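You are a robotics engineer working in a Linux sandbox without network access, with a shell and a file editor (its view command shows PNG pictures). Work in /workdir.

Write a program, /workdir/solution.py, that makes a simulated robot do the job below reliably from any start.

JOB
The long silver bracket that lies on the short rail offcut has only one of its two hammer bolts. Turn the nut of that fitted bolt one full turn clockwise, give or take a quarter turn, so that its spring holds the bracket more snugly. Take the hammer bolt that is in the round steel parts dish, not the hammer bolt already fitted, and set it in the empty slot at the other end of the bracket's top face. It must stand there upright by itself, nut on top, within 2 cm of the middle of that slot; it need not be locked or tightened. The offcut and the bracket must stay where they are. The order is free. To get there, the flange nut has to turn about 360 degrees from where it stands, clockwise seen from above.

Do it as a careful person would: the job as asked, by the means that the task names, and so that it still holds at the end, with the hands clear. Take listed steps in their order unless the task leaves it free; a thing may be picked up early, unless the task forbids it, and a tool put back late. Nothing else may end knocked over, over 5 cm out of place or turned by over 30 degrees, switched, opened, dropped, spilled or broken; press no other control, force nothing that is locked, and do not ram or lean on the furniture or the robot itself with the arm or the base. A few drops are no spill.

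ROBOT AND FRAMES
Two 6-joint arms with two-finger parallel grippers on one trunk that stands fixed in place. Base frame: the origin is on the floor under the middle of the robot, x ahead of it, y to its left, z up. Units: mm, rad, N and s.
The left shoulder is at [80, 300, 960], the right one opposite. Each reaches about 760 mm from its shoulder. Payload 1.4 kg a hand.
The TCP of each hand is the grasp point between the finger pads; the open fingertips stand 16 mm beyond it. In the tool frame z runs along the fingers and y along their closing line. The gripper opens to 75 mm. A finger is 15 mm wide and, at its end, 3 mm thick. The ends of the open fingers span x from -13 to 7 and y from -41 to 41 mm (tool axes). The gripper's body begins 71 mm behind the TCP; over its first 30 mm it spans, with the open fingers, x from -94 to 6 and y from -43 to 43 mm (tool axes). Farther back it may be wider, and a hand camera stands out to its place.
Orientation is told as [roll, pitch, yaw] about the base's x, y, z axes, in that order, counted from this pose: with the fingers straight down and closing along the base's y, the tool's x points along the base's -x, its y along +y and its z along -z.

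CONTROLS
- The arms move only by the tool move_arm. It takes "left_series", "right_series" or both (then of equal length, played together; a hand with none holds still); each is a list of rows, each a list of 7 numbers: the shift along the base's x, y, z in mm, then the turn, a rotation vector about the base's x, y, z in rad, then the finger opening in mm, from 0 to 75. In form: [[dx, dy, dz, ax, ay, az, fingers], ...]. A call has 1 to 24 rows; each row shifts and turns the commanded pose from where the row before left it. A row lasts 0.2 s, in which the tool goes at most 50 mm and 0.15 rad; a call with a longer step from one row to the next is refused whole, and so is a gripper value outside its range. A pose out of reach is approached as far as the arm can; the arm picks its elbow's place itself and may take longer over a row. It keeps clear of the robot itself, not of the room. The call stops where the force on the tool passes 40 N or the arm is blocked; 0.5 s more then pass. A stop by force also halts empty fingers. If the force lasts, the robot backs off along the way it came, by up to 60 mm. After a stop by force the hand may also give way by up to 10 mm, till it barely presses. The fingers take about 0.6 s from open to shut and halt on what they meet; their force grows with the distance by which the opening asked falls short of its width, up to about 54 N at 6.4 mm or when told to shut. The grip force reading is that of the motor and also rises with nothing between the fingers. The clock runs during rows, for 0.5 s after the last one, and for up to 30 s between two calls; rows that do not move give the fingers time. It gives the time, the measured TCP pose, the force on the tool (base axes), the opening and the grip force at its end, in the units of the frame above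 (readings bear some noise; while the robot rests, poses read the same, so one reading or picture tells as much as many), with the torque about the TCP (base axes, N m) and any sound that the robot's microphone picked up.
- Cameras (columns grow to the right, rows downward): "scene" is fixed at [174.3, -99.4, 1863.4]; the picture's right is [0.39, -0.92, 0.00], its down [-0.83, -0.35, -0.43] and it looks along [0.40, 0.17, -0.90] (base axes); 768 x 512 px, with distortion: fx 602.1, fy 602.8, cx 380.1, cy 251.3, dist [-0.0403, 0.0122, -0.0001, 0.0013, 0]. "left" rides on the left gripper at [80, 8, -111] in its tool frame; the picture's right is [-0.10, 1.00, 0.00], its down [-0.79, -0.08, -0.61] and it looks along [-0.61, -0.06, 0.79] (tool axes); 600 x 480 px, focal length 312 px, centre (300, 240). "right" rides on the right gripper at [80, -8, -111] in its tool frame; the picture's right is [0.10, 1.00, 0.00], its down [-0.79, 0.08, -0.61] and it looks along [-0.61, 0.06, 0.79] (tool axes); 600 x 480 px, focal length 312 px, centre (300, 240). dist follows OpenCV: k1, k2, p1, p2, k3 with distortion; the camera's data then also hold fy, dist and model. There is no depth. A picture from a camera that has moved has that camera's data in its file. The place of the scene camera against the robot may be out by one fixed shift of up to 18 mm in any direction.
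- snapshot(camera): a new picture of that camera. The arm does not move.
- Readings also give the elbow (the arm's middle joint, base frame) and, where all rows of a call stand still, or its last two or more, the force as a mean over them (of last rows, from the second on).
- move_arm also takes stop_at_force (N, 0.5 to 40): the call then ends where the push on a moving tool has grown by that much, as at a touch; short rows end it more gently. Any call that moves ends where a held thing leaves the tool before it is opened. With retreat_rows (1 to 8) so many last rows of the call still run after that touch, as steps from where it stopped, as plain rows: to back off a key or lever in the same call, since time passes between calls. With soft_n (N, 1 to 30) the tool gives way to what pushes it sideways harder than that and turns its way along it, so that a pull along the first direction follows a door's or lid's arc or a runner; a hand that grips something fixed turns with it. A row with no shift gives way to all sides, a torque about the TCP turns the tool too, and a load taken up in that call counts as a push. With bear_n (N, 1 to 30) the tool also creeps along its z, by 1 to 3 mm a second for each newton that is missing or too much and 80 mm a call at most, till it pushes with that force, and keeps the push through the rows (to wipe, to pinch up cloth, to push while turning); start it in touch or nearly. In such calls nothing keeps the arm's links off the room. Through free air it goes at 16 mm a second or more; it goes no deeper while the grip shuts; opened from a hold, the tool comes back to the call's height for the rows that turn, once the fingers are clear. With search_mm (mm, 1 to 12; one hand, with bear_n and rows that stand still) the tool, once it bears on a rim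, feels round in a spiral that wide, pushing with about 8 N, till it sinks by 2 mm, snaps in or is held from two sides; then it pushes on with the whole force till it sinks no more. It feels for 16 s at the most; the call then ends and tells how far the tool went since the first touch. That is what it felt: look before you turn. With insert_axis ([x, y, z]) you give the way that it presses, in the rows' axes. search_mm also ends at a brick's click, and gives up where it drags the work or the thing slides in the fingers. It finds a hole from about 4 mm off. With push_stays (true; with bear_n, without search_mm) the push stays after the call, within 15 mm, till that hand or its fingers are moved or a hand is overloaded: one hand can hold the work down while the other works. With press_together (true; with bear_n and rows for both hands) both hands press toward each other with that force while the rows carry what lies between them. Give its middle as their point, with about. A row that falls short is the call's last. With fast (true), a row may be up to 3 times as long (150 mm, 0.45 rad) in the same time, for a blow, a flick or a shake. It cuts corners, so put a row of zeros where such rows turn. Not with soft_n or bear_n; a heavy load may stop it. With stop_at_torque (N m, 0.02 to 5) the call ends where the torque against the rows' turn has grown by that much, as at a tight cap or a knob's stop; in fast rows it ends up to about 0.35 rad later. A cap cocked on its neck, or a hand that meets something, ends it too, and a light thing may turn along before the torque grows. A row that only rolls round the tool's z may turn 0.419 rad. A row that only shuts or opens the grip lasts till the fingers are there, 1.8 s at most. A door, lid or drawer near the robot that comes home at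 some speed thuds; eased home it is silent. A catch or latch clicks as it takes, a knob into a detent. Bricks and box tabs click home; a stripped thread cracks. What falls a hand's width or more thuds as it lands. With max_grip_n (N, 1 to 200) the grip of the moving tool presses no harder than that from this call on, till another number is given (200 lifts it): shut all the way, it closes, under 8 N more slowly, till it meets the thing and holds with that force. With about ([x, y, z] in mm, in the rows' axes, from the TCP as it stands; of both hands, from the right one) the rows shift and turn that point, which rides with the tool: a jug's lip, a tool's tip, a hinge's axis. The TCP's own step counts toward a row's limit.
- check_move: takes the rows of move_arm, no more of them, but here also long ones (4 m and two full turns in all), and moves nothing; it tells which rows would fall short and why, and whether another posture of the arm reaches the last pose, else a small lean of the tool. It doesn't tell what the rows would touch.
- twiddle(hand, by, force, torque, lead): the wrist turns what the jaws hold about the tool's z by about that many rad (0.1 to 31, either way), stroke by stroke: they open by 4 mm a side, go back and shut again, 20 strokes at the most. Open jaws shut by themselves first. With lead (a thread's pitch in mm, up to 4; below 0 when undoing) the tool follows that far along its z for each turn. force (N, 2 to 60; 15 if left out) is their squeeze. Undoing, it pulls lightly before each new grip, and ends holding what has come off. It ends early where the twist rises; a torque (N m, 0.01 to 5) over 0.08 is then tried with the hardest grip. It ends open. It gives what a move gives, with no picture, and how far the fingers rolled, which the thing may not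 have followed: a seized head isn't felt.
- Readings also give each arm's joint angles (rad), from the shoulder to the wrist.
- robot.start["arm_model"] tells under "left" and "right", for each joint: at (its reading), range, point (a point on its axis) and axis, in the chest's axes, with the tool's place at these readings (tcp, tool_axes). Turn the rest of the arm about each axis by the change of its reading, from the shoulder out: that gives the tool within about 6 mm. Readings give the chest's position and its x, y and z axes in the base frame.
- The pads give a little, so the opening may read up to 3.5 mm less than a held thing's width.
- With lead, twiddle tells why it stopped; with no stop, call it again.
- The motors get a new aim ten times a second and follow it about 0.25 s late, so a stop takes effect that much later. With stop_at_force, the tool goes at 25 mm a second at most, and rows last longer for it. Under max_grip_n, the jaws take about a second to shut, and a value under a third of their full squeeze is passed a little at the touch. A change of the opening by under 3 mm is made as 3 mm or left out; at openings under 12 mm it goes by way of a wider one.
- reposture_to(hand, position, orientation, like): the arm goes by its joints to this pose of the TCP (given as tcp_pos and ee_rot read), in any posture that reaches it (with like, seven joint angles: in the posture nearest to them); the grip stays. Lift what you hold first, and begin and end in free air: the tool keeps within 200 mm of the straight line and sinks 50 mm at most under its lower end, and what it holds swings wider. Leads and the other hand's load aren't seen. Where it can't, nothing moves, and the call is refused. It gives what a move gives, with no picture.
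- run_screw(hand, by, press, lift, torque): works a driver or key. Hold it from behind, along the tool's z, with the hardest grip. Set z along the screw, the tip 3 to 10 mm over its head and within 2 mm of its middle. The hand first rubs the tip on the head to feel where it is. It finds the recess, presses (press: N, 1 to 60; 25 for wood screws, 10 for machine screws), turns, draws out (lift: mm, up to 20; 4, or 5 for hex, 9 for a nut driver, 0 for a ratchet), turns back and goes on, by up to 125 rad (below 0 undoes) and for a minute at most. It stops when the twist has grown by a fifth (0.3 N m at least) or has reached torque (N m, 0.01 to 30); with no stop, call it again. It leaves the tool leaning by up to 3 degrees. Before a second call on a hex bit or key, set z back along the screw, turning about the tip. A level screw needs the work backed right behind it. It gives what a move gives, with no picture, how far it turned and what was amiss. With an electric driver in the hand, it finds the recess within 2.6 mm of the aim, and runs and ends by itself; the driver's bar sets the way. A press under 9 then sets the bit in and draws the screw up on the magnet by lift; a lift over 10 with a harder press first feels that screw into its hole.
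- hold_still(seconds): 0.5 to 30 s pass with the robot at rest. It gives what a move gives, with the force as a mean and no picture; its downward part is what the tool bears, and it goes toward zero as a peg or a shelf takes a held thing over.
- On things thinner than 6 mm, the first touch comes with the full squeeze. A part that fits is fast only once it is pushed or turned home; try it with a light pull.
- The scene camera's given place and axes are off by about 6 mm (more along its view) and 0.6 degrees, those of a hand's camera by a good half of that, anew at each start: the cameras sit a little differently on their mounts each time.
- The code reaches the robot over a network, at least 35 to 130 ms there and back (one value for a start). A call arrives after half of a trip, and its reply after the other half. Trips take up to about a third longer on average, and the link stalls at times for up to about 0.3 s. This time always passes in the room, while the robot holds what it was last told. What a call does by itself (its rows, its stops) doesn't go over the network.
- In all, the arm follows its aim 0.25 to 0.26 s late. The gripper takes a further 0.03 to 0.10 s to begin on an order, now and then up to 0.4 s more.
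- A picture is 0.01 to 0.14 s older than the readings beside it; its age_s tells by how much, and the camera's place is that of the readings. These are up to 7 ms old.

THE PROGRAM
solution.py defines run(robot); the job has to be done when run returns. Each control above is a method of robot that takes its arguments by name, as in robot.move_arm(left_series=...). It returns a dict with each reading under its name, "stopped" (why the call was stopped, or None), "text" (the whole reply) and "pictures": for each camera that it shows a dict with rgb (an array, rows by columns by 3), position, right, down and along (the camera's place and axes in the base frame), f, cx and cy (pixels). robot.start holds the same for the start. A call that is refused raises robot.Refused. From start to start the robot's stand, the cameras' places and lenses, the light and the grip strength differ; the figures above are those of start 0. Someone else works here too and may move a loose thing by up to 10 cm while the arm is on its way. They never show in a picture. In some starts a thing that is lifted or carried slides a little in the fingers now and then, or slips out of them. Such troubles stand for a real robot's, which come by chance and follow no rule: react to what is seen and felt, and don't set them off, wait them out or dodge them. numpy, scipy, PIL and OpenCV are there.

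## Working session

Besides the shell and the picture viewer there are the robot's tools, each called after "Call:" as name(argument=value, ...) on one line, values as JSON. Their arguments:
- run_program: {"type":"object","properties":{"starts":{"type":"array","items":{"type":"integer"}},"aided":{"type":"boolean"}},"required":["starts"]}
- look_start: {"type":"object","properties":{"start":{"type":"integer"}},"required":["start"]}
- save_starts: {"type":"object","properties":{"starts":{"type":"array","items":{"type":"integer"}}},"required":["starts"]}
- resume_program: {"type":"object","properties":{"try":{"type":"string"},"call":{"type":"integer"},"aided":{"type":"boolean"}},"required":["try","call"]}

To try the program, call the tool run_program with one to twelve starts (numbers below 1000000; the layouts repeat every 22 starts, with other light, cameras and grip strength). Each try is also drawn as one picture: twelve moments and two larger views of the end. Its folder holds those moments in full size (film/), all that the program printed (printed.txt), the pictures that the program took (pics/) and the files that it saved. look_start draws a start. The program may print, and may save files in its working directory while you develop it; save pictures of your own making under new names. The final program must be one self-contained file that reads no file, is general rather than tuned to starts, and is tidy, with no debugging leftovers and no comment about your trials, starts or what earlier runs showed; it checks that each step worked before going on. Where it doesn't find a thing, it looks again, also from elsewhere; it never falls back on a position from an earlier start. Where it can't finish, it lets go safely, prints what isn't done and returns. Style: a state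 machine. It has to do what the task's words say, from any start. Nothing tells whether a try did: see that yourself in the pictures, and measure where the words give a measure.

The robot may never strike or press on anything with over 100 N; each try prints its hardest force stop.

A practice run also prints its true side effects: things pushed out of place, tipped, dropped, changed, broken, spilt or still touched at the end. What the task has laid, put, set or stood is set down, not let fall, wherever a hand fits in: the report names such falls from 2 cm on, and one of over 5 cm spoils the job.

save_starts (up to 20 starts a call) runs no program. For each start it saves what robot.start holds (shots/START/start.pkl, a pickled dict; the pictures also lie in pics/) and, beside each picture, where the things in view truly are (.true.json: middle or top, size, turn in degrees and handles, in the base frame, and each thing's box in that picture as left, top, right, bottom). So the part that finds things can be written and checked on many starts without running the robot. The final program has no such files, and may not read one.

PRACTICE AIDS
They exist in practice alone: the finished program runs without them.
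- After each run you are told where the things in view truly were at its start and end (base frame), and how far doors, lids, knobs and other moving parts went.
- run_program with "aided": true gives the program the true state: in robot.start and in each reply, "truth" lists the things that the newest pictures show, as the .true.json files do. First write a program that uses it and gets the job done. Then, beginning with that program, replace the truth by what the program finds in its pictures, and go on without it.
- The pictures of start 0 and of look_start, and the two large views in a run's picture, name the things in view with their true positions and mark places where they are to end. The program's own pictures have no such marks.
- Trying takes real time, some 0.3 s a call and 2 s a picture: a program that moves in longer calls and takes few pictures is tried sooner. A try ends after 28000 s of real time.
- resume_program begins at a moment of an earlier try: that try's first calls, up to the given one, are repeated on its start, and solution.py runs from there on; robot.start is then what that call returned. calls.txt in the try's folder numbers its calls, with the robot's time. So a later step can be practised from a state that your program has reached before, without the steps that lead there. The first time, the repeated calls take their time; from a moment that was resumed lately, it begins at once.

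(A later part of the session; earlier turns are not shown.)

View /workdir/v/a.png

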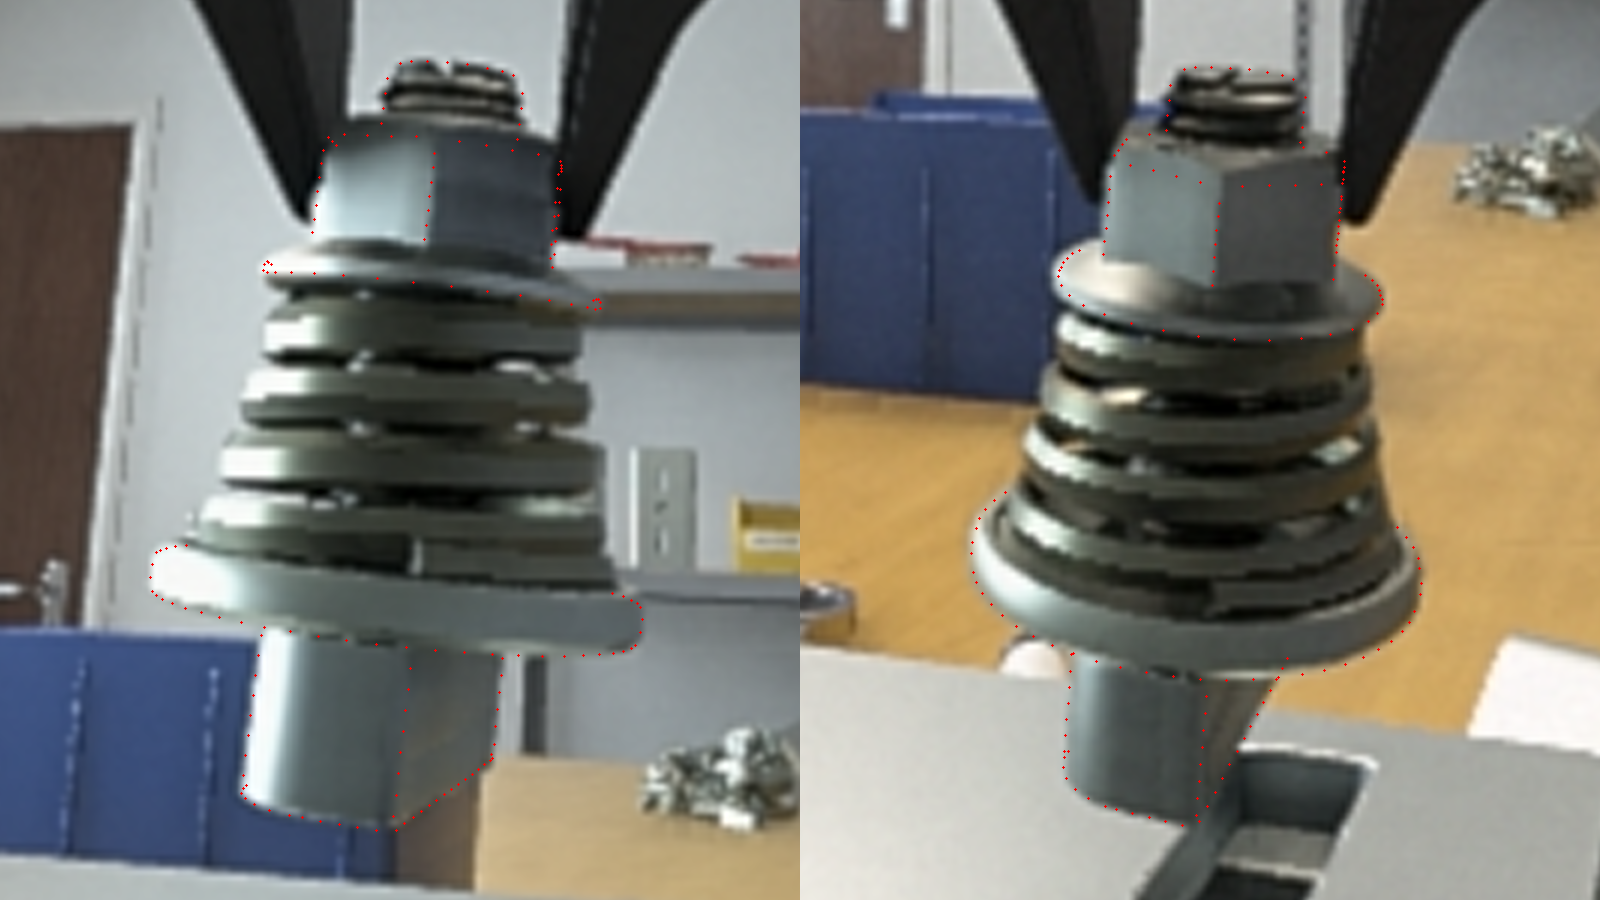

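```bash
cd /workdir && ls && wc -l src/*.py && cat build.sh && cat src/50_job.py
```

```text
__pycache__
build.sh
dev
pics
runs
shots
solution.py
src
src_v0
src_v1
src_v2
start0
v
   12 src/00_head.py
   74 src/10_geometry.py
  207 src/20_models.py
  238 src/30_vision.py
  271 src/40_arm.py
  481 src/50_job.py
 1283 total
cd /workdir; cat src/*.py dev/hooks.py $1 > solution.py; python3 -m py_compile solution.py
# ---------------------------------------------------------------------------
# The job
# ---------------------------------------------------------------------------

TURN_NUT = "turning the fitted nut one turn clockwise"
SET_BOLT = "standing the spare bolt in the empty slot"
MOST_TROUBLES = 6

FULL_TURN, SIXTH = 2 * np.pi, np.pi / 3
FINGER_CORNER = FINGER[2] * (1, 0, 1)
GRIP_Z = 39.3
MOST_TILT = 67 * DEG
OPENING_ON_FLATS, OPENING_ON_NOTHING = (15.0, 17.9), 6.0

Grip = namedtuple("Grip", "hand tilt heading")


def grip_pose(foot, tilt, heading, lift=0.0):
    """The pose in which the fingers' lowest corners take an upright bolt's nut just above its flange."""
    tool = hand_pose((0, 0, 0), tilt, heading)
    corner = foot + (GRIP_Z + lift) * EZ + along(heading) * (0.14 * tilt / DEG - 6.2)
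    return shifted(tool, corner - apply(tool, FINGER_CORNER))


def facing_away(held):
    """The same bolt in the tool's frame, with its x pointing away from the hand."""
    return held if held[2, 0] > 0 else held @ level((0, 0, 0), np.pi)


class Entry:
    """How a held bolt enters the slot: askew, so that the head's corner nearest to the shoulder dips in first.

    Dragged toward the shoulder, that corner meets two walls of the slot. The soft arm gives way, and the
    head sinks in as it is levelled. Places are the corner's, along the slot and across it toward the shoulder.
    """

    LEAN, MOST_DIP = 6 * DEG, 16 * DEG
    BEFORE, LANDING, PAST_CORNER, PAST_END = (-35, 0), (-10, 1.5), (-24, 11), (-27, 7)

    def __init__(self, rail, hand, tool):
        self.hand = hand
        self.slot = rail @ level(SLOT, 0 if tool[:3, 2] @ rail[:3, 0] > 0 else np.pi)
        self.side = np.sign(apply(inverse(self.slot), hand.shoulder)[1])
        self.corner = np.array([-HEAD_HALF[0], self.side * HEAD_HALF[1], 0])

    def tool(self, held, place, z, roll, dip):
        askew = pose((place[0], self.side * place[1], z), turn((-self.side * roll, -dip, 0)))
        return self.slot @ askew @ pose(-self.corner) @ inverse(held)

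    def tool_in_reach(self, held, place, z, lean=LEAN):
        """The tool's pose for a place of the corner, dipped by as much more as keeps the arm from stretching."""
        tools = [self.tool(held, place, z, lean, dip) for dip in np.arange(lean, self.MOST_DIP, DEG)]
        return next(filter(self.hand.reaches, tools), tools[-1])


class Job:
    """What is known of the work, and the states that do it."""

    def __init__(self, robot):
        self.robot = robot
        calibration = Calibration()
        self.hands = [Hand(robot, name, calibration) for name in ("left", "right")]
        self.hand = None
        self.task, self.open_tasks, self.troubles = TURN_NUT, [TURN_NUT, SET_BOLT], Counter()
        self.rail = self.dish = None
        # The fitted nut: where its bolt's foot would be, its yaw in the rail's frame, and the next stroke.
        self.nut = self.first_nut_yaw = self.nut_yaw = None
        self.sweep = 0.0
        # The spare bolt: its pose standing and in the tool's frame, and its nut's turn against its head.
        self.bolt = self.held = self.grip = self.entry = None
        self.spare_phase = 0.0

    @property
    def nut_turned(self):
        return 0.0 if self.nut_yaw is None else self.first_nut_yaw - self.nut_yaw

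    @property
    def nut_heading(self):
        return yaw_of(self.rail) + self.nut_yaw

    @property
    def fitted_foot(self):
        """Where the foot of a loose bolt would be whose nut stood where the fitted nut does."""
        return apply(self.rail, (0, 0, FITTED_FOOT_Z - NUT_PITCH * self.nut_turned / FULL_TURN))

    @property
    def spare_foot(self):
        """Where the foot of an upright bolt would be whose nut stood where the spare bolt's does."""
        return apply(self.bolt, GRIP_Z * EZ) - GRIP_Z * EZ

    def from_slot(self, bolt):
        return apply(inverse(self.rail), bolt[:3, 3]) - SLOT

    def is_on_flats(self):
        return OPENING_ON_FLATS[0] < self.hand.opening < OPENING_ON_FLATS[1]

    # --- Looking

    def see_scene(self):
        """Places the rail and the dish roughly, and tells whether both were clear to see."""
        picture = Picture(self.robot.snapshot(camera="scene")["pictures"]["scene"])
        rail = find_rail(picture)
        if self.rail is None or np.linalg.norm(apply(rail.placement, SLOT) - apply(self.rail, SLOT)) > 8:
            self.rail = rail.placement
        dish = find_dish(picture, self.rail[2, 3] + BENCH_Z)
        self.dish = dish.placement
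        return min(rail.quality, dish.quality) > 0.38

    def see_rail(self, picture):
        hand = self.hand
        fit = locate(picture, rail_outline, hand.in_camera(self.rail), hand.doubts(), trials=40)
        if fit.quality < 0.33 or fit.points < 60:
            raise NotSeen("the rail")
        hand.learn(self.rail, fit.placement)

    def see_fitted_nut(self):
        hand = self.hand
        picture = hand.look()
        self.see_rail(picture)
        fit = fit_nut(picture, hand.in_camera(pose(self.fitted_foot)), (1, 1, 0.7))
        if fit.quality < 0.25:
            raise NotSeen("the fitted nut")
        seen = hand.camera @ fit.placement
        self.nut = (seen[:3, 3] + self.fitted_foot) / 2
        yaw = yaw_of(inverse(self.rail) @ seen)
        if self.nut_yaw is None:
            self.first_nut_yaw = self.nut_yaw = yaw
        self.nut_yaw += wrap(yaw - self.nut_yaw, SIXTH)

    def see_standing_bolt(self, picture, spreads, *details, lean=0.7 * DEG):
        """Places the spare bolt anew, and gives its placement in the camera."""
        hand = self.hand
        in_dish = inverse(self.dish) @ self.bolt

        def outline_from(eye):
            outline = visible(washer, flange, stud, *details)(eye)
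            return outline[over_rim(apply(in_dish, outline[:, :3]), apply(in_dish, eye), 3)]

        guess = hand.in_camera(self.bolt)
        doubts = np.vstack([slides(guess, spreads), swings(guess, [lean, lean, 0])])
        fit = locate(picture, outline_from, guess, doubts, trials=12, finalists=6)
        if fit.quality < 0.28:
            raise NotSeen("the spare bolt")
        seen = hand.camera @ fit.placement
        self.bolt = seen if lean_of(seen) > 5 * DEG else level(seen[:3, 3], yaw_of(self.bolt))
        return fit.placement

    def see_bolt_in_dish(self, picture):
        hand = self.hand
        guess = hand.in_camera(self.dish)
        doubts = np.vstack([slides(guess, [12, 12, 3]), swings(guess, [DEG, DEG, 0])])
        fit = locate(picture, dish_outline, guess, doubts, trials=20)
        if fit.quality < 0.35:
            raise NotSeen("the dish")
        self.dish = level((hand.camera @ fit.placement)[:3, 3], 0)
        self.bolt = shifted(self.dish, DISH_FLOOR_Z * EZ)
        self.see_standing_bolt(picture, (20, 20, 2))

    def see_bolt_on_bracket(self, picture):
        self.see_rail(picture)
        self.bolt = self.rail @ pose(SLOT - SLOT_DEPTH / 2 * EZ)
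        self.see_standing_bolt(picture, (5, 5, 4), lean=5 * DEG)

    def see_bolt_turns(self, picture):
        """Finds which way the standing bolt's head and nut are turned."""
        placement = self.see_standing_bolt(picture, (4, 4, 2))
        yaw = best_turn(picture, visible(hammer_head), placement, np.arange(-90, 90, 3) * DEG)
        phase = yaw_of(inverse(placement) @ fit_nut(picture, placement, (0.5, 0.5, 0.5)).placement)
        self.bolt = self.bolt @ level((0, 0, 0), yaw)
        self.spare_phase = wrap(phase - yaw, SIXTH)

    def see_held_bolt(self, picture, looseness):
        """Places the bolt in the fingers anew, also if it has slid, and marks it as hiding the view."""
        hand = self.hand
        to_camera = inverse(hand.mount)
        guess, at_nut = to_camera @ self.held, to_camera @ pose(apply(self.held, GRIP_Z * EZ))
        doubts = np.vstack([slides(at_nut, [1, 0.3, 1]), swings(at_nut, np.array([0.7, 1.5, 0.7]) * DEG),
                            swings(guess, [0, 0, DEG])])
        on_rail = inverse(self.rail) @ hand.tool @ self.held

        def outline_from(eye):
            outline = visible(washer, flange, stud, nut_at(self.spare_phase), hammer_head)(eye)
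            x, y, z = apply(on_rail, outline[:, :3]).T
            return outline[(z > 0) | (np.hypot(x - SLOT[0], y - SLOT[1]) > 40)]

        kept, slid = (locate(picture, outline_from, guess, scale * doubts, trials=16, finalists=5) for scale in (looseness, 5))
        fit = slid if slid.quality > 1.2 * kept.quality else kept
        if fit.quality < 0.28:
            raise NotSeen("the bolt in the fingers")
        self.held = hand.mount @ fit.placement
        for hull in bolt_hulls():
            picture.cover(apply(fit.placement, hull))

    def see_bolt_at_slot(self):
        """The held bolt's pose in the slot's frame."""
        picture = self.hand.look()
        self.see_held_bolt(picture, 1)
        self.see_rail(picture)
        return inverse(self.entry.slot) @ self.hand.tool @ self.held

    def seek(self, see, spot, back, up, least_tilt, swing=0.0):
        """Looks at a spot with the TCP so far before and above it; if that fails, from either side and higher up."""
        hand, failure = self.hand, Trouble(f"the {self.hand.name} hand gets no view of the work")
        for aside, higher in ((0, 0), (-18 * DEG, 15), (18 * DEG, 30)):
            heading = hand.bearing(spot) + swing + aside
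            place = spot - back * along(heading) + (up + higher) * EZ
            tilt = self.easiest_tilt(hand, lambda tilt: [hand_pose(place, tilt, heading)], least_tilt)
            if tilt is not None:
                hand.move(hand_pose(place, tilt, heading))
                try:
                    return see(hand.look())
                except NotSeen as trouble:
                    failure = trouble
        raise failure

    # --- Planning

    def is_clear(self, hand, tool):
        """Whether the hand's camera stays off the bench, the rail and the dish."""
        camera = apply(tool, hand.mount[:3, 3])
        x, y, z = apply(inverse(self.rail), camera)
        to_rail = np.linalg.norm(np.maximum([abs(x + 4) - 54, abs(y) - 150, z], 0))
        to_bolt = np.linalg.norm(np.maximum([np.hypot(x, y) - WASHER_RADIUS, z - 30], 0))
        u, v, w = apply(inverse(self.dish), camera)
        to_dish = np.linalg.norm(np.maximum([np.hypot(u, v) - DISH_RIM_RADIUS, w - DISH_RIM_Z], 0))
        return min(to_rail, to_bolt, to_dish, z - BENCH_Z) > 30

    def can_hold(self, hand, *tools):
        return all(self.is_clear(hand, tool) and hand.reaches(tool) for tool in tools)

    def easiest_tilt(self, hand, poses_at, least):
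        """The least tilt at which the hand can take all of these poses, or None."""
        return next((tilt for tilt in np.arange(least, MOST_TILT, 2 * DEG) if self.can_hold(hand, *poses_at(tilt))), None)

    def plan_stroke(self):
        """The grip and the sweep of the next stroke; strokes lie about the line from the shoulder."""
        hand, foot = self.hand, self.fitted_foot
        middle = hand.bearing(foot) + 5 * DEG
        heading = middle + SIXTH / 2 + wrap(self.nut_heading - middle - SIXTH / 2, SIXTH)
        sweep = min(heading - middle + SIXTH / 2, FULL_TURN - self.nut_turned)
        tilt = self.easiest_tilt(hand, lambda tilt: [grip_pose(foot, tilt, heading - part) for part in (0, sweep)], 40 * DEG)
        if tilt is None:
            raise Trouble("the fitted nut is out of reach")
        return Grip(hand, tilt, heading), sweep

    def plan_pick(self):
        """The grip on the spare bolt's nut with which one hand gets it into the slot most easily."""
        def poses(hand, tilt, heading, dip):
            grip = grip_pose(self.spare_foot, tilt, heading)
            entry, held = Entry(self.rail, hand, grip), facing_away(inverse(grip) @ self.bolt)
            return grip, shifted(grip, 45 * EZ), entry.tool(held, Entry.LANDING, 0, 0, dip)

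        headings = wrap(yaw_of(self.bolt) + self.spare_phase, SIXTH) + np.arange(-1, 2) * SIXTH
        for dip in np.arange(0, Entry.MOST_DIP, 2 * DEG):
            grips = [Grip(hand, self.easiest_tilt(hand, lambda tilt: poses(hand, tilt, heading, dip), 48 * DEG), heading)
                     for hand in self.hands for heading in headings]
            grips = [grip for grip in grips if grip.tilt is not None]
            if grips:
                return min(grips, key=lambda grip: grip.tilt + 0.3 * abs(grip.heading))
        raise Trouble("no hand reaches both the spare bolt and the slot")

    # --- Changing hands

    def nearest_hand(self, place):
        return min(self.hands, key=lambda hand: np.linalg.norm(place[:3, 3] - hand.shoulder))

    def take_hand(self, hand):
        """Sends the other hand to rest and brings this one up to where its moves begin."""
        if hand is not self.hand:
            self.rest_hand()
            self.hand = hand
            hand.go_to_rest()

    def rest_hand(self):
        """Draws the open fingers back from the work, and takes the hand up and away."""
        hand = self.hand
        if hand:
            drawn_back = shifted(hand.tool, -40 * hand.tool[:3, 2])
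            rise = max(0, self.rail[2, 3] + 80 - drawn_back[2, 3])
            hand.go_to_rest(drawn_back, shifted(drawn_back, rise * (EZ - along(hand.bearing(hand.tool[:3, 3])))))
            self.hand = None

    # --- States. Each returns the next one.

    def survey(self):
        """Chooses the next task and looks over the bench, if need be again with both arms out of the way."""
        self.rest_hand()
        self.task = next((task for task in self.open_tasks if self.troubles[task] < MOST_TROUBLES), None)
        if self.task is None:
            return self.report
        if not self.see_scene():
            for hand in self.hands:
                hand.go_to_rest()
            self.see_scene()
        if self.task == TURN_NUT:
            return self.find_nut
        return self.check_bolt if self.entry else self.find_bolt

    def find_nut(self):
        self.take_hand(self.nearest_hand(self.rail))
        hand, foot = self.hand, self.fitted_foot
        self.seek(self.see_rail, self.rail[:3, 3], 80, 110, 35 * DEG, 10 * DEG)
        aside = (-20 + 15 * (self.troubles[TURN_NUT] % 3)) * DEG
        hand.move(grip_pose(foot, 42 * DEG, hand.bearing(foot) + aside, 30), pace=20)
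        return self.check_nut

    def check_nut(self):
        self.see_fitted_nut()
        if self.nut_turned < FULL_TURN - 15 * DEG:
            return self.grip_nut
        self.open_tasks.remove(TURN_NUT)
        return self.survey

    def grip_nut(self):
        (hand, tilt, heading), self.sweep = self.plan_stroke()
        hand.move(grip_pose(self.nut, tilt, heading, 4), pace=15, jaws=AROUND_NUT)
        for _ in range(4):
            self.see_fitted_nut()
            heading += wrap(self.nut_heading - 2 * DEG - heading, SIXTH)
            if hand.settle(grip_pose(self.nut, tilt, heading), (2.0, 1.3, 1.3), FINGER_CORNER):
                hand.set_jaws(SHUT)
                if self.is_on_flats():
                    return self.turn_nut
                hand.set_jaws(AROUND_NUT)
        raise Trouble("the fingers do not get the fitted nut by its flats")

    def turn_nut(self):
        """One stroke about the bolt's axis. Jaws that slip over the nut's corners would open wider."""
        hand, start = self.hand, self.hand.tool
        parts = int(self.sweep / (0.6 * SIXTH)) + 1
        for angles in np.split(np.linspace(0, self.sweep, 6 * parts + 1)[1:], parts):
            before = hand.tool
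            hand.move(*(turned(start, -angle * EZ, self.nut) for angle in angles), pace=20)
            step = offset(before, hand.tool)[5]
            if not self.is_on_flats() or step > -0.5 * self.sweep / parts:
                raise Trouble("the fitted nut does not follow the fingers")
            self.nut_yaw += step
        hand.let_go(AROUND_NUT)
        return self.check_nut

    def find_bolt(self):
        self.take_hand(self.nearest_hand(self.dish))
        self.seek(self.see_rail, apply(self.rail, SLOT), 160, 100, 40 * DEG)
        self.seek(self.see_bolt_in_dish, self.dish[:3, 3], 50, 165, 35 * DEG)
        return self.approach_bolt

    def approach_bolt(self):
        self.seek(self.see_bolt_turns, self.spare_foot, 25, 90, 48 * DEG, 8 * DEG)
        hand, tilt, heading = self.grip = self.plan_pick()
        if hand is not self.hand:
            self.take_hand(hand)
            self.seek(self.see_rail, apply(self.rail, SLOT), 160, 100, 40 * DEG)
            hand.move(grip_pose(self.spare_foot - 40 * along(heading), tilt, heading, 130))
        for lift, spread in ((45, 5), (16, 2.5)):
            hand.move(grip_pose(self.spare_foot, tilt, heading, lift), jaws=AROUND_BOLT, pace=10)
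            self.see_standing_bolt(hand.look(), (spread, spread, 2), nut_at(self.spare_phase))
        return self.grip_bolt

    def grip_bolt(self):
        hand, tilt, heading = self.grip
        for _ in range(8):
            hand.settle(grip_pose(self.spare_foot, tilt, heading), (1.8, 1.3, 1.1), FINGER_CORNER)
            self.see_standing_bolt(hand.look(), (1.2, 1.2, 1.2), nut_at(self.spare_phase))
            if hand.is_at(grip_pose(self.spare_foot, tilt, heading), (2.4, 1.8, 1.5), FINGER_CORNER):
                hand.set_jaws(SHUT)
                if self.is_on_flats():
                    return self.lift_bolt
                hand.set_jaws(AROUND_BOLT)
        raise Trouble("the fingers do not get the spare bolt by its nut")

    def lift_bolt(self):
        hand = self.hand
        self.held = facing_away(inverse(hand.tool) @ self.bolt)
        self.held[1, 3] -= apply(self.held, GRIP_Z * EZ)[1]
        self.entry = Entry(self.rail, hand, hand.tool)
        hand.bears_bolt = True
        hand.move(shifted(hand.tool, 45 * EZ), pace=8, learning=0.2)
        self.see_held_bolt(hand.look(), 3)
        return self.carry_bolt

    def carry_bolt(self):
        """Takes the bolt up over the bracket's top, and then before the slot."""
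        hand = self.hand
        x, y, z = self.from_slot(hand.tool @ self.held)
        above = shifted(hand.tool, ((10 if np.hypot(x, y) < 40 else 28) - z) * EZ)
        hand.move(above, self.entry.tool_in_reach(self.held, Entry.BEFORE, 20), pace=15)
        self.see_bolt_at_slot()
        return self.aim_bolt

    def aim_bolt(self):
        hand, entry = self.hand, self.entry
        hover = entry.tool_in_reach(self.held, Entry.LANDING, 7)
        if not self.is_clear(hand, hover):
            raise Trouble("the bolt hangs too far askew in the fingers")
        hand.move(hover, pace=3, learning=0.2)
        self.see_bolt_at_slot()
        hand.settle(entry.tool_in_reach(self.held, Entry.LANDING, 5), (3, 2, 3), apply(self.held, entry.corner), rounds=3)
        return self.insert_bolt

    def insert_bolt(self):
        hand, entry = self.hand, self.entry
        way = [(Entry.LANDING, -6), (Entry.PAST_CORNER, -14), (Entry.PAST_END, -15, 0.0)]
        for _ in range(3):
            hand.move(*(entry.tool_in_reach(self.held, *station) for station in way), pace=2)
            first, last = apply(self.see_bolt_at_slot(), [entry.corner, -entry.corner])[:, 2]
            if max(first, last) < -2.5:
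                return self.release_bolt
            if first > -1.5:
                break
            way = [(Entry.PAST_CORNER, -18), (Entry.PAST_END, -21, 0.0)]
        raise Trouble("the bolt's head does not go into the slot")

    def release_bolt(self):
        hand = self.hand
        hand.let_go(AROUND_BOLT)
        self.held = None
        hand.move(shifted(hand.tool, -45 * hand.tool[:3, 2]), pace=8)
        return self.check_bolt

    def check_bolt(self):
        """The bolt has to stand upright on the floor of the slot; else it is taken again."""
        if self.hand is None:
            self.take_hand(self.entry.hand)
            self.seek(self.see_rail, apply(self.rail, SLOT), 160, 100, 40 * DEG)
        try:
            self.seek(self.see_bolt_on_bracket, apply(self.rail, SLOT), 40, 62, 45 * DEG, -10 * DEG)
        except NotSeen:
            return self.find_bolt
        x, y, z = self.from_slot(self.bolt)
        if np.hypot(x, y) < 10 and z < -SLOT_DEPTH / 2 and lean_of(self.bolt) < 5 * DEG:
            self.open_tasks.remove(SET_BOLT)
            return self.survey
        self.troubles[SET_BOLT] += 1
        return self.approach_bolt if self.troubles[SET_BOLT] < MOST_TROUBLES else self.survey

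    def put_bolt_back(self):
        """Stands the bolt in the dish again, to take it anew or to leave it safe."""
        hand, tilt, heading = self.grip
        floor = shifted(self.dish, DISH_FLOOR_Z * EZ)
        down = floor @ level((0, 0, 0), yaw_of(hand.tool @ self.held)) @ inverse(self.held)
        if not self.can_hold(hand, down):
            down = grip_pose(floor[:3, 3], tilt, heading)
        height = self.from_slot(hand.tool @ self.held)[2]
        hand.move(shifted(hand.tool, max(0, 10 - height) * EZ), shifted(down, (25 - self.from_slot(floor)[2]) * EZ), pace=15)
        hand.move(shifted(down, 15 * EZ), pace=15)
        hand.move(shifted(down, -6 * EZ), pace=2)
        hand.let_go(AROUND_BOLT)
        self.held = self.entry = None
        return self.survey

    def recover(self):
        """With the bolt still in the fingers it is tried again or put back; else all is looked at afresh."""
        hand = self.hand
        if hand:
            hand.wait()
            if self.held is not None and hand.opening > OPENING_ON_NOTHING:
                return self.carry_bolt if self.troubles[SET_BOLT] % 3 and self.troubles[SET_BOLT] < MOST_TROUBLES else self.put_bolt_back
            self.held = None
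            hand.let_go(max(hand.jaws, AROUND_BOLT))
        return self.survey

    def report(self):
        for task in self.open_tasks:
            print("Not done:", task)
        return None

    def after(self, trouble):
        """The state that follows a trouble."""
        print("Trouble:", trouble)
        self.troubles[self.task] += 1
        return self.recover if self.troubles[self.task] < MOST_TROUBLES + 3 else self.report


def run(robot):
    job = Job(robot)
    state = job.survey
    while state:
        try:
            state = state()
        except (Trouble, robot.Refused) as trouble:
            state = job.after(trouble)
```

```bash
cd /workdir && cat src/00*.py src/10*.py src/20*.py
```

```text
"""Turns the fitted nut one turn clockwise and stands the spare hammer bolt in the bracket's empty slot."""

from collections import Counter, namedtuple
from contextlib import suppress
from functools import cached_property

import cv2
import numpy as np
from scipy.spatial.transform import Rotation

BENCH_HEIGHT = 850.0

# ---------------------------------------------------------------------------
# Geometry. Poses are 4 x 4 matrices; lengths are in mm, angles in rad.
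# ---------------------------------------------------------------------------

DEG = np.pi / 180
EX, EY, EZ = np.eye(3)
FINGERS_DOWN = np.diag([-1.0, 1.0, -1.0])


def turn(vector):
    return cv2.Rodrigues(np.asarray(vector, float))[0]


def turn_of(matrix):
    return Rotation.from_matrix(matrix).as_rotvec()


def pose(position=(0, 0, 0), rotation=np.eye(3)):
    result = np.eye(4)
    result[:3, :3], result[:3, 3] = rotation, position
    return result


def inverse(frame):
    return pose(-frame[:3, :3].T @ frame[:3, 3], frame[:3, :3].T)


def apply(frame, points):
    return np.asarray(points, float) @ frame[:3, :3].T + frame[:3, 3]


def shifted(frame, shift):
    return pose(shift) @ frame


def turned(frame, vector, pivot):
    rotation = turn(vector)
    return pose(pivot - rotation @ pivot, rotation) @ frame


def offset(start, end):
    """The shift and the rotation vector that lead from one pose to another."""
    return np.r_[end[:3, 3] - start[:3, 3], turn_of(end[:3, :3] @ start[:3, :3].T)]


def moved(frame, step):
    return pose(frame[:3, 3] + step[:3], turn(step[3:]) @ frame[:3, :3])


def yaw_of(frame):
    return np.arctan2(frame[1, 0], frame[0, 0])


def lean_of(frame):
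    return np.arccos(min(1.0, frame[2, 2]))


def along(heading):
    return np.array([np.cos(heading), np.sin(heading), 0.0])


def level(position, yaw):
    return pose(position, turn(yaw * EZ))


def wrap(angle, period):
    return (angle + period / 2) % period - period / 2


def hand_pose(position, tilt, heading):
    """A tool pose with level jaws whose fingers lean from straight down toward the heading."""
    return pose(position, turn(heading * EZ) @ turn(-tilt * EY) @ FINGERS_DOWN)


# ---------------------------------------------------------------------------
# Shapes of the things. An outline is a list of points with their tangents.
# ---------------------------------------------------------------------------

# The rail frame lies on the bracket's top face, on the axis of the fitted bolt;
# x runs along the bracket's slots and away from its hanging leg.
BENCH_Z = -108.0
SLOT = np.array([-2.2, -100.0, 0.0])
SLOT_HALF = (18.2, 6.8)
SLOT_DEPTH = 8.0
FITTED_FOOT_Z = -22.0
FITTED_WASHER_Z = 22.0

# The bolt frame lies under the middle of the hammer head; x runs along the head.
HEAD_HALF = (17.0, 6.0)
HEAD_HEIGHT, HEAD_ROUNDING = 11.0, 6.0
WASHER_Z, WASHER_RADIUS, WASHER_THICKNESS = 11.0, 18.05, 2.8
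FLANGE_Z, FLANGE_RADIUS = (34.4, 35.7), 12.85
HEX_Z, HEX_FLATS = (37.5, 45.5), 17.7
STUD_Z, STUD_RADIUS = 51.6, 5.3
NUT_PITCH = 1.75

# The dish frame lies on the bench under the middle of the dish.
DISH_RIM_RADIUS, DISH_RIM_Z = 75.0, 42.0
DISH_FLOOR_RADIUS, DISH_FLOOR_Z = 61.0, 14.0

# One finger as the hand camera sees it, in tool axes, y counted from its pad.
FINGER = np.array([(-36.8, 1.2, -20.0), (-6.7, 0.0, 15.4), (6.1, 0.1, 15.5),
                   (6.1, 2.8, 15.5), (6.3, 7.4, -11.6), (6.5, 17.0, -35.0)])


def line(start, end, count):
    start, end = np.asarray(start, float), np.asarray(end, float)
    points = np.linspace(start, end, count)
    return np.hstack([points, np.tile((end - start) / np.linalg.norm(end - start), (count, 1))])


def arc(centre, radius, first, last, count, u=EX, v=EY):
    angle = np.linspace(first, last, count)[:, None]
    points = np.asarray(centre) + radius * (np.cos(angle) * u + np.sin(angle) * v)
    return np.hstack([points, np.cos(angle) * v - np.sin(angle) * u])


def window(centre, u, half_u, v, half_v, spacing):
    """The four sides of a slot, without its rounded corners."""
    sides = []
    for lengthwise, reach, across, side in ((u, half_u - 2.5, v, half_v), (v, half_v - 2.5, u, half_u)):
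        for middle in (centre + side * across, centre - side * across):
            sides.append(line(middle - reach * lengthwise, middle + reach * lengthwise, int(2 * reach / spacing) + 1))
    return np.vstack(sides)


def unhidden(outline, eye, is_solid, depth):
    """The outline points whose line of sight does not pass through the solid."""
    rays = eye - outline[:, :3]
    rays /= np.linalg.norm(rays, axis=1, keepdims=True)
    steps = np.geomspace(1.0, depth, 28)[:, None, None]
    return outline[~is_solid(outline[:, :3] + steps * rays).any(axis=0)]


def in_bolt(points, washer_z=WASHER_Z):
    x, y, z = np.moveaxis(points, -1, 0)
    profile = [(washer_z, 0), (washer_z + 0.5, 16.8), (washer_z + 2.5, 16.8), (washer_z + 3.2, 15), (32, 11),
               (34.6, 12), (35.2, 12), (37.5, 8.5), (45, 8.5), (45.5, 4.8), (51.2, 4.8), (51.5, 0)]
    rounded_side = np.where(x < 0, y, -y)
    head = np.hypot(np.maximum(abs(x) - 11.5, 0), np.maximum(rounded_side - 0.5, 0)) < 5
    head &= (abs(y) < HEAD_HALF[1] - 0.4) & (z > 0.3) & (z < washer_z + 0.5)
    return head | (np.hypot(x, y) < np.interp(z, *zip(*profile)))


def in_rail(points):
    x, y, z = np.moveaxis(points, -1, 0)
    rail = np.hypot(np.maximum(abs(x) - 41, 0), np.maximum(abs(z + 58) - 41, 0)) < 8.5
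    bracket = np.hypot(np.maximum(-49 - x, 0), np.maximum(z + 9, 0)) < 8.6
    bracket &= (x < 25.7) & (z > -83.7) & (abs(y + 50) < 79.7)
    bolt = in_bolt(points - FITTED_FOOT_Z * EZ, FITTED_WASHER_Z)
    return (rail & (abs(y) < 149.7)) | bracket | bolt


def over_rim(points, eye, margin):
    """Which of these points the dish's wall does not hide."""
    rays = eye - points
    a, b = (rays[:, :2] ** 2).sum(axis=1), (rays[:, :2] * points[:, :2]).sum(axis=1)
    c = (points[:, :2] ** 2).sum(axis=1) - DISH_RIM_RADIUS ** 2
    share = (np.sqrt(np.maximum(b * b - a * c, 0)) - b) / a
    return (c > 0) | (points[:, 2] + share * rays[:, 2] > DISH_RIM_Z + margin)


def grazing_angles(eye, centre, radius):
    """Where the lines of sight touch an upright cylinder."""
    x, y, _ = eye - centre
    return np.arctan2(y, x) + np.array([-1, 1]) * np.arccos(min(1.0, radius / np.hypot(x, y)))


def upright(centre, radius, angle, low, high, count):
    foot = centre + radius * along(angle)
    return line(foot + low * EZ, foot + high * EZ, count)


def disc(eye, radius, low, high, count):
    """The silhouette of a thin disc seen from above."""
    facing, axis = np.arctan2(eye[1], eye[0]), np.zeros(3)
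    parts = [arc((0, 0, low + 0.2), radius - 0.2, facing - 1.35, facing + 1.35, count)]
    parts += [arc((0, 0, high - 0.2), radius - 0.2, facing + 1.5 * side, facing + 1.95 * side, 5) for side in (-1, 1)]
    parts += [upright(axis, radius, angle, (2 * low + high) / 3, (low + 2 * high) / 3, 2)
              for angle in grazing_angles(eye, axis, radius)]
    return np.vstack(parts)


def stud(eye):
    top, axis = np.arctan2(eye[1], eye[0]) + np.pi * (eye[2] > STUD_Z), np.zeros(3)
    sides = [upright(axis, STUD_RADIUS, angle, HEX_Z[1] + 1.5, STUD_Z - 1, 4) for angle in grazing_angles(eye, axis, STUD_RADIUS)]
    return np.vstack([arc((0, 0, STUD_Z), STUD_RADIUS - 0.5, top - 1.14, top + 1.14, 8), *sides])


def washer(eye):
    return disc(eye, WASHER_RADIUS, WASHER_Z, WASHER_Z + WASHER_THICKNESS, 26)


def flange(eye):
    return disc(eye, FLANGE_RADIUS, *FLANGE_Z, 14)


def hexagon(eye, phase):
    """The edges of the nut; at phase 0 two of its flats face along y."""
    edges = []
    for corner in phase + np.arange(6) * np.pi / 3:
        out, flat, other_flat = (along(corner + angle) for angle in (0, np.pi / 6, -np.pi / 6))
        foot = HEX_FLATS / np.sqrt(3) * out
        if max((eye - foot) @ flat, (eye - foot) @ other_flat) > 0:
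            edges.append(line(foot + (HEX_Z[0] + 0.3) * EZ, foot + (HEX_Z[1] - 1.5) * EZ, 7))
        middle, half = HEX_FLATS / 2 * flat + (HEX_Z[1] - 0.3) * EZ, 3.3 * np.cross(EZ, flat)
        edges.append(line(middle - half, middle + half, 4))
    return np.vstack(edges)


def hammer_head(eye):
    """Two opposite corners of the head are sharp, the others are rounded."""
    long, wide = HEAD_HALF
    edges = []
    for side in (-1, 1):
        sharp, centre = side * np.array([long, wide, 0]), side * np.array([HEAD_ROUNDING - long, wide - HEAD_ROUNDING, 0])
        first = side * np.pi / 2
        edges += [line(sharp - side * EX, (centre[0], sharp[1], 0), 14), line(sharp - side * EY, (sharp[0], -centre[1], 0), 5),
                  line(sharp + EZ, sharp + (HEAD_HEIGHT - 1) * EZ, 8), arc(centre, HEAD_ROUNDING, first + 0.15, first + 1.42, 6)]
        edges += [upright(centre, HEAD_ROUNDING, angle, 1, HEAD_HEIGHT - 1, 8)
                  for angle in grazing_angles(eye, centre, HEAD_ROUNDING) if (angle - first) % (2 * np.pi) < np.pi / 2]
    return np.vstack(edges)


def visible(*parts):
    """An outline function for these parts of a loose bolt."""
    return lambda eye: unhidden(np.vstack([part(eye) for part in parts]), eye, in_bolt, 50)


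def nut_at(phase):
    return lambda eye: hexagon(eye, phase)


def bolt_hulls():
    """Two convex point sets that hold a bolt."""
    head = [(x * HEAD_HALF[0], y * HEAD_HALF[1], z) for x in (-1, 1) for y in (-1, 1) for z in (0, HEAD_HEIGHT)]
    rings = [arc((0, 0, z), radius, 0, 5.9, 16)[:, :3] for z, radius in ((WASHER_Z, WASHER_RADIUS), (STUD_Z, 9))]
    return np.array(head), np.vstack(rings)


def rail_outline(eye):
    parts = [window(SLOT, EX, SLOT_HALF[0], EY, SLOT_HALF[1], 1.2),
             line((SLOT[0] - SLOT_HALF[0], -4, 0), (SLOT[0] - SLOT_HALF[0], 4, 0), 6),
             line((26, -126, 0), (26, 26, 0), 26),
             line((-58, -126, -84), (-58, 26, -84), 20),
             window(np.array([0, 99.8, -8]), EX, 7, EY, 22.2, 2.5),
             window(np.array([-50, 99.8, -58]), EZ, 7, EY, 22.2, 4),
             arc((0, 50, -8), 6.7, 0, 6.0, 20),
             disc(eye, WASHER_RADIUS, 0, WASHER_THICKNESS, 26),
             stud(eye - FITTED_FOOT_Z * EZ) + [0, 0, FITTED_FOOT_Z, 0, 0, 0]]
    graze = np.arctan2(eye[2] + 17, eye[0] - 41) - np.arccos(9 / np.hypot(eye[2] + 17, eye[0] - 41))
    far = np.array([41 + 9 * np.cos(graze), 0, -17 + 9 * np.sin(graze)])
    parts.append(line(far - 146 * EY, far + 146 * EY, 50))
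    for y in (-150, 150):
        parts += [line((-41, y, -8), (41, y, -8), 16), line((-50, y, -99), (-50, y, -17), 12),
                  line((50, y, -99), (50, y, -17), 12)]
    for y in (-130, 30):
        parts += [line((-48, y, 0), (22, y, 0), 16), line((-58, y, -80), (-58, y, -11), 12)]
    for y in (-100, 0):
        parts.append(window(np.array([-58, y, -55.9]), EY, SLOT_HALF[1], EZ, SLOT_HALF[0], 3))
    return unhidden(np.vstack(parts), eye, in_rail, 160)


def dish_outline(eye):
    floor = arc((0, 0, DISH_FLOOR_Z), DISH_FLOOR_RADIUS, 0, 6.2, 50)
    return np.vstack([arc((0, 0, DISH_RIM_Z - 1), DISH_RIM_RADIUS, 0, 6.2, 80), floor[over_rim(floor[:, :3], eye, 1)]])


def finger_corners(opening, side):
    return (FINGER + opening / 2 * EY) * (1, side, 1)


def finger_outline(opening):
    parts = []
    for side in (-1, 1):
        corners = finger_corners(opening, side)
        for start, end, count, spare in zip(corners, corners[1:], (16, 6, 5, 14, 12), (0.1, 0.3, 0.3, 0.1, 0.1)):
            parts.append(line(start + spare * (end - start), end - spare * (end - start), count))
    return np.vstack(parts)
```

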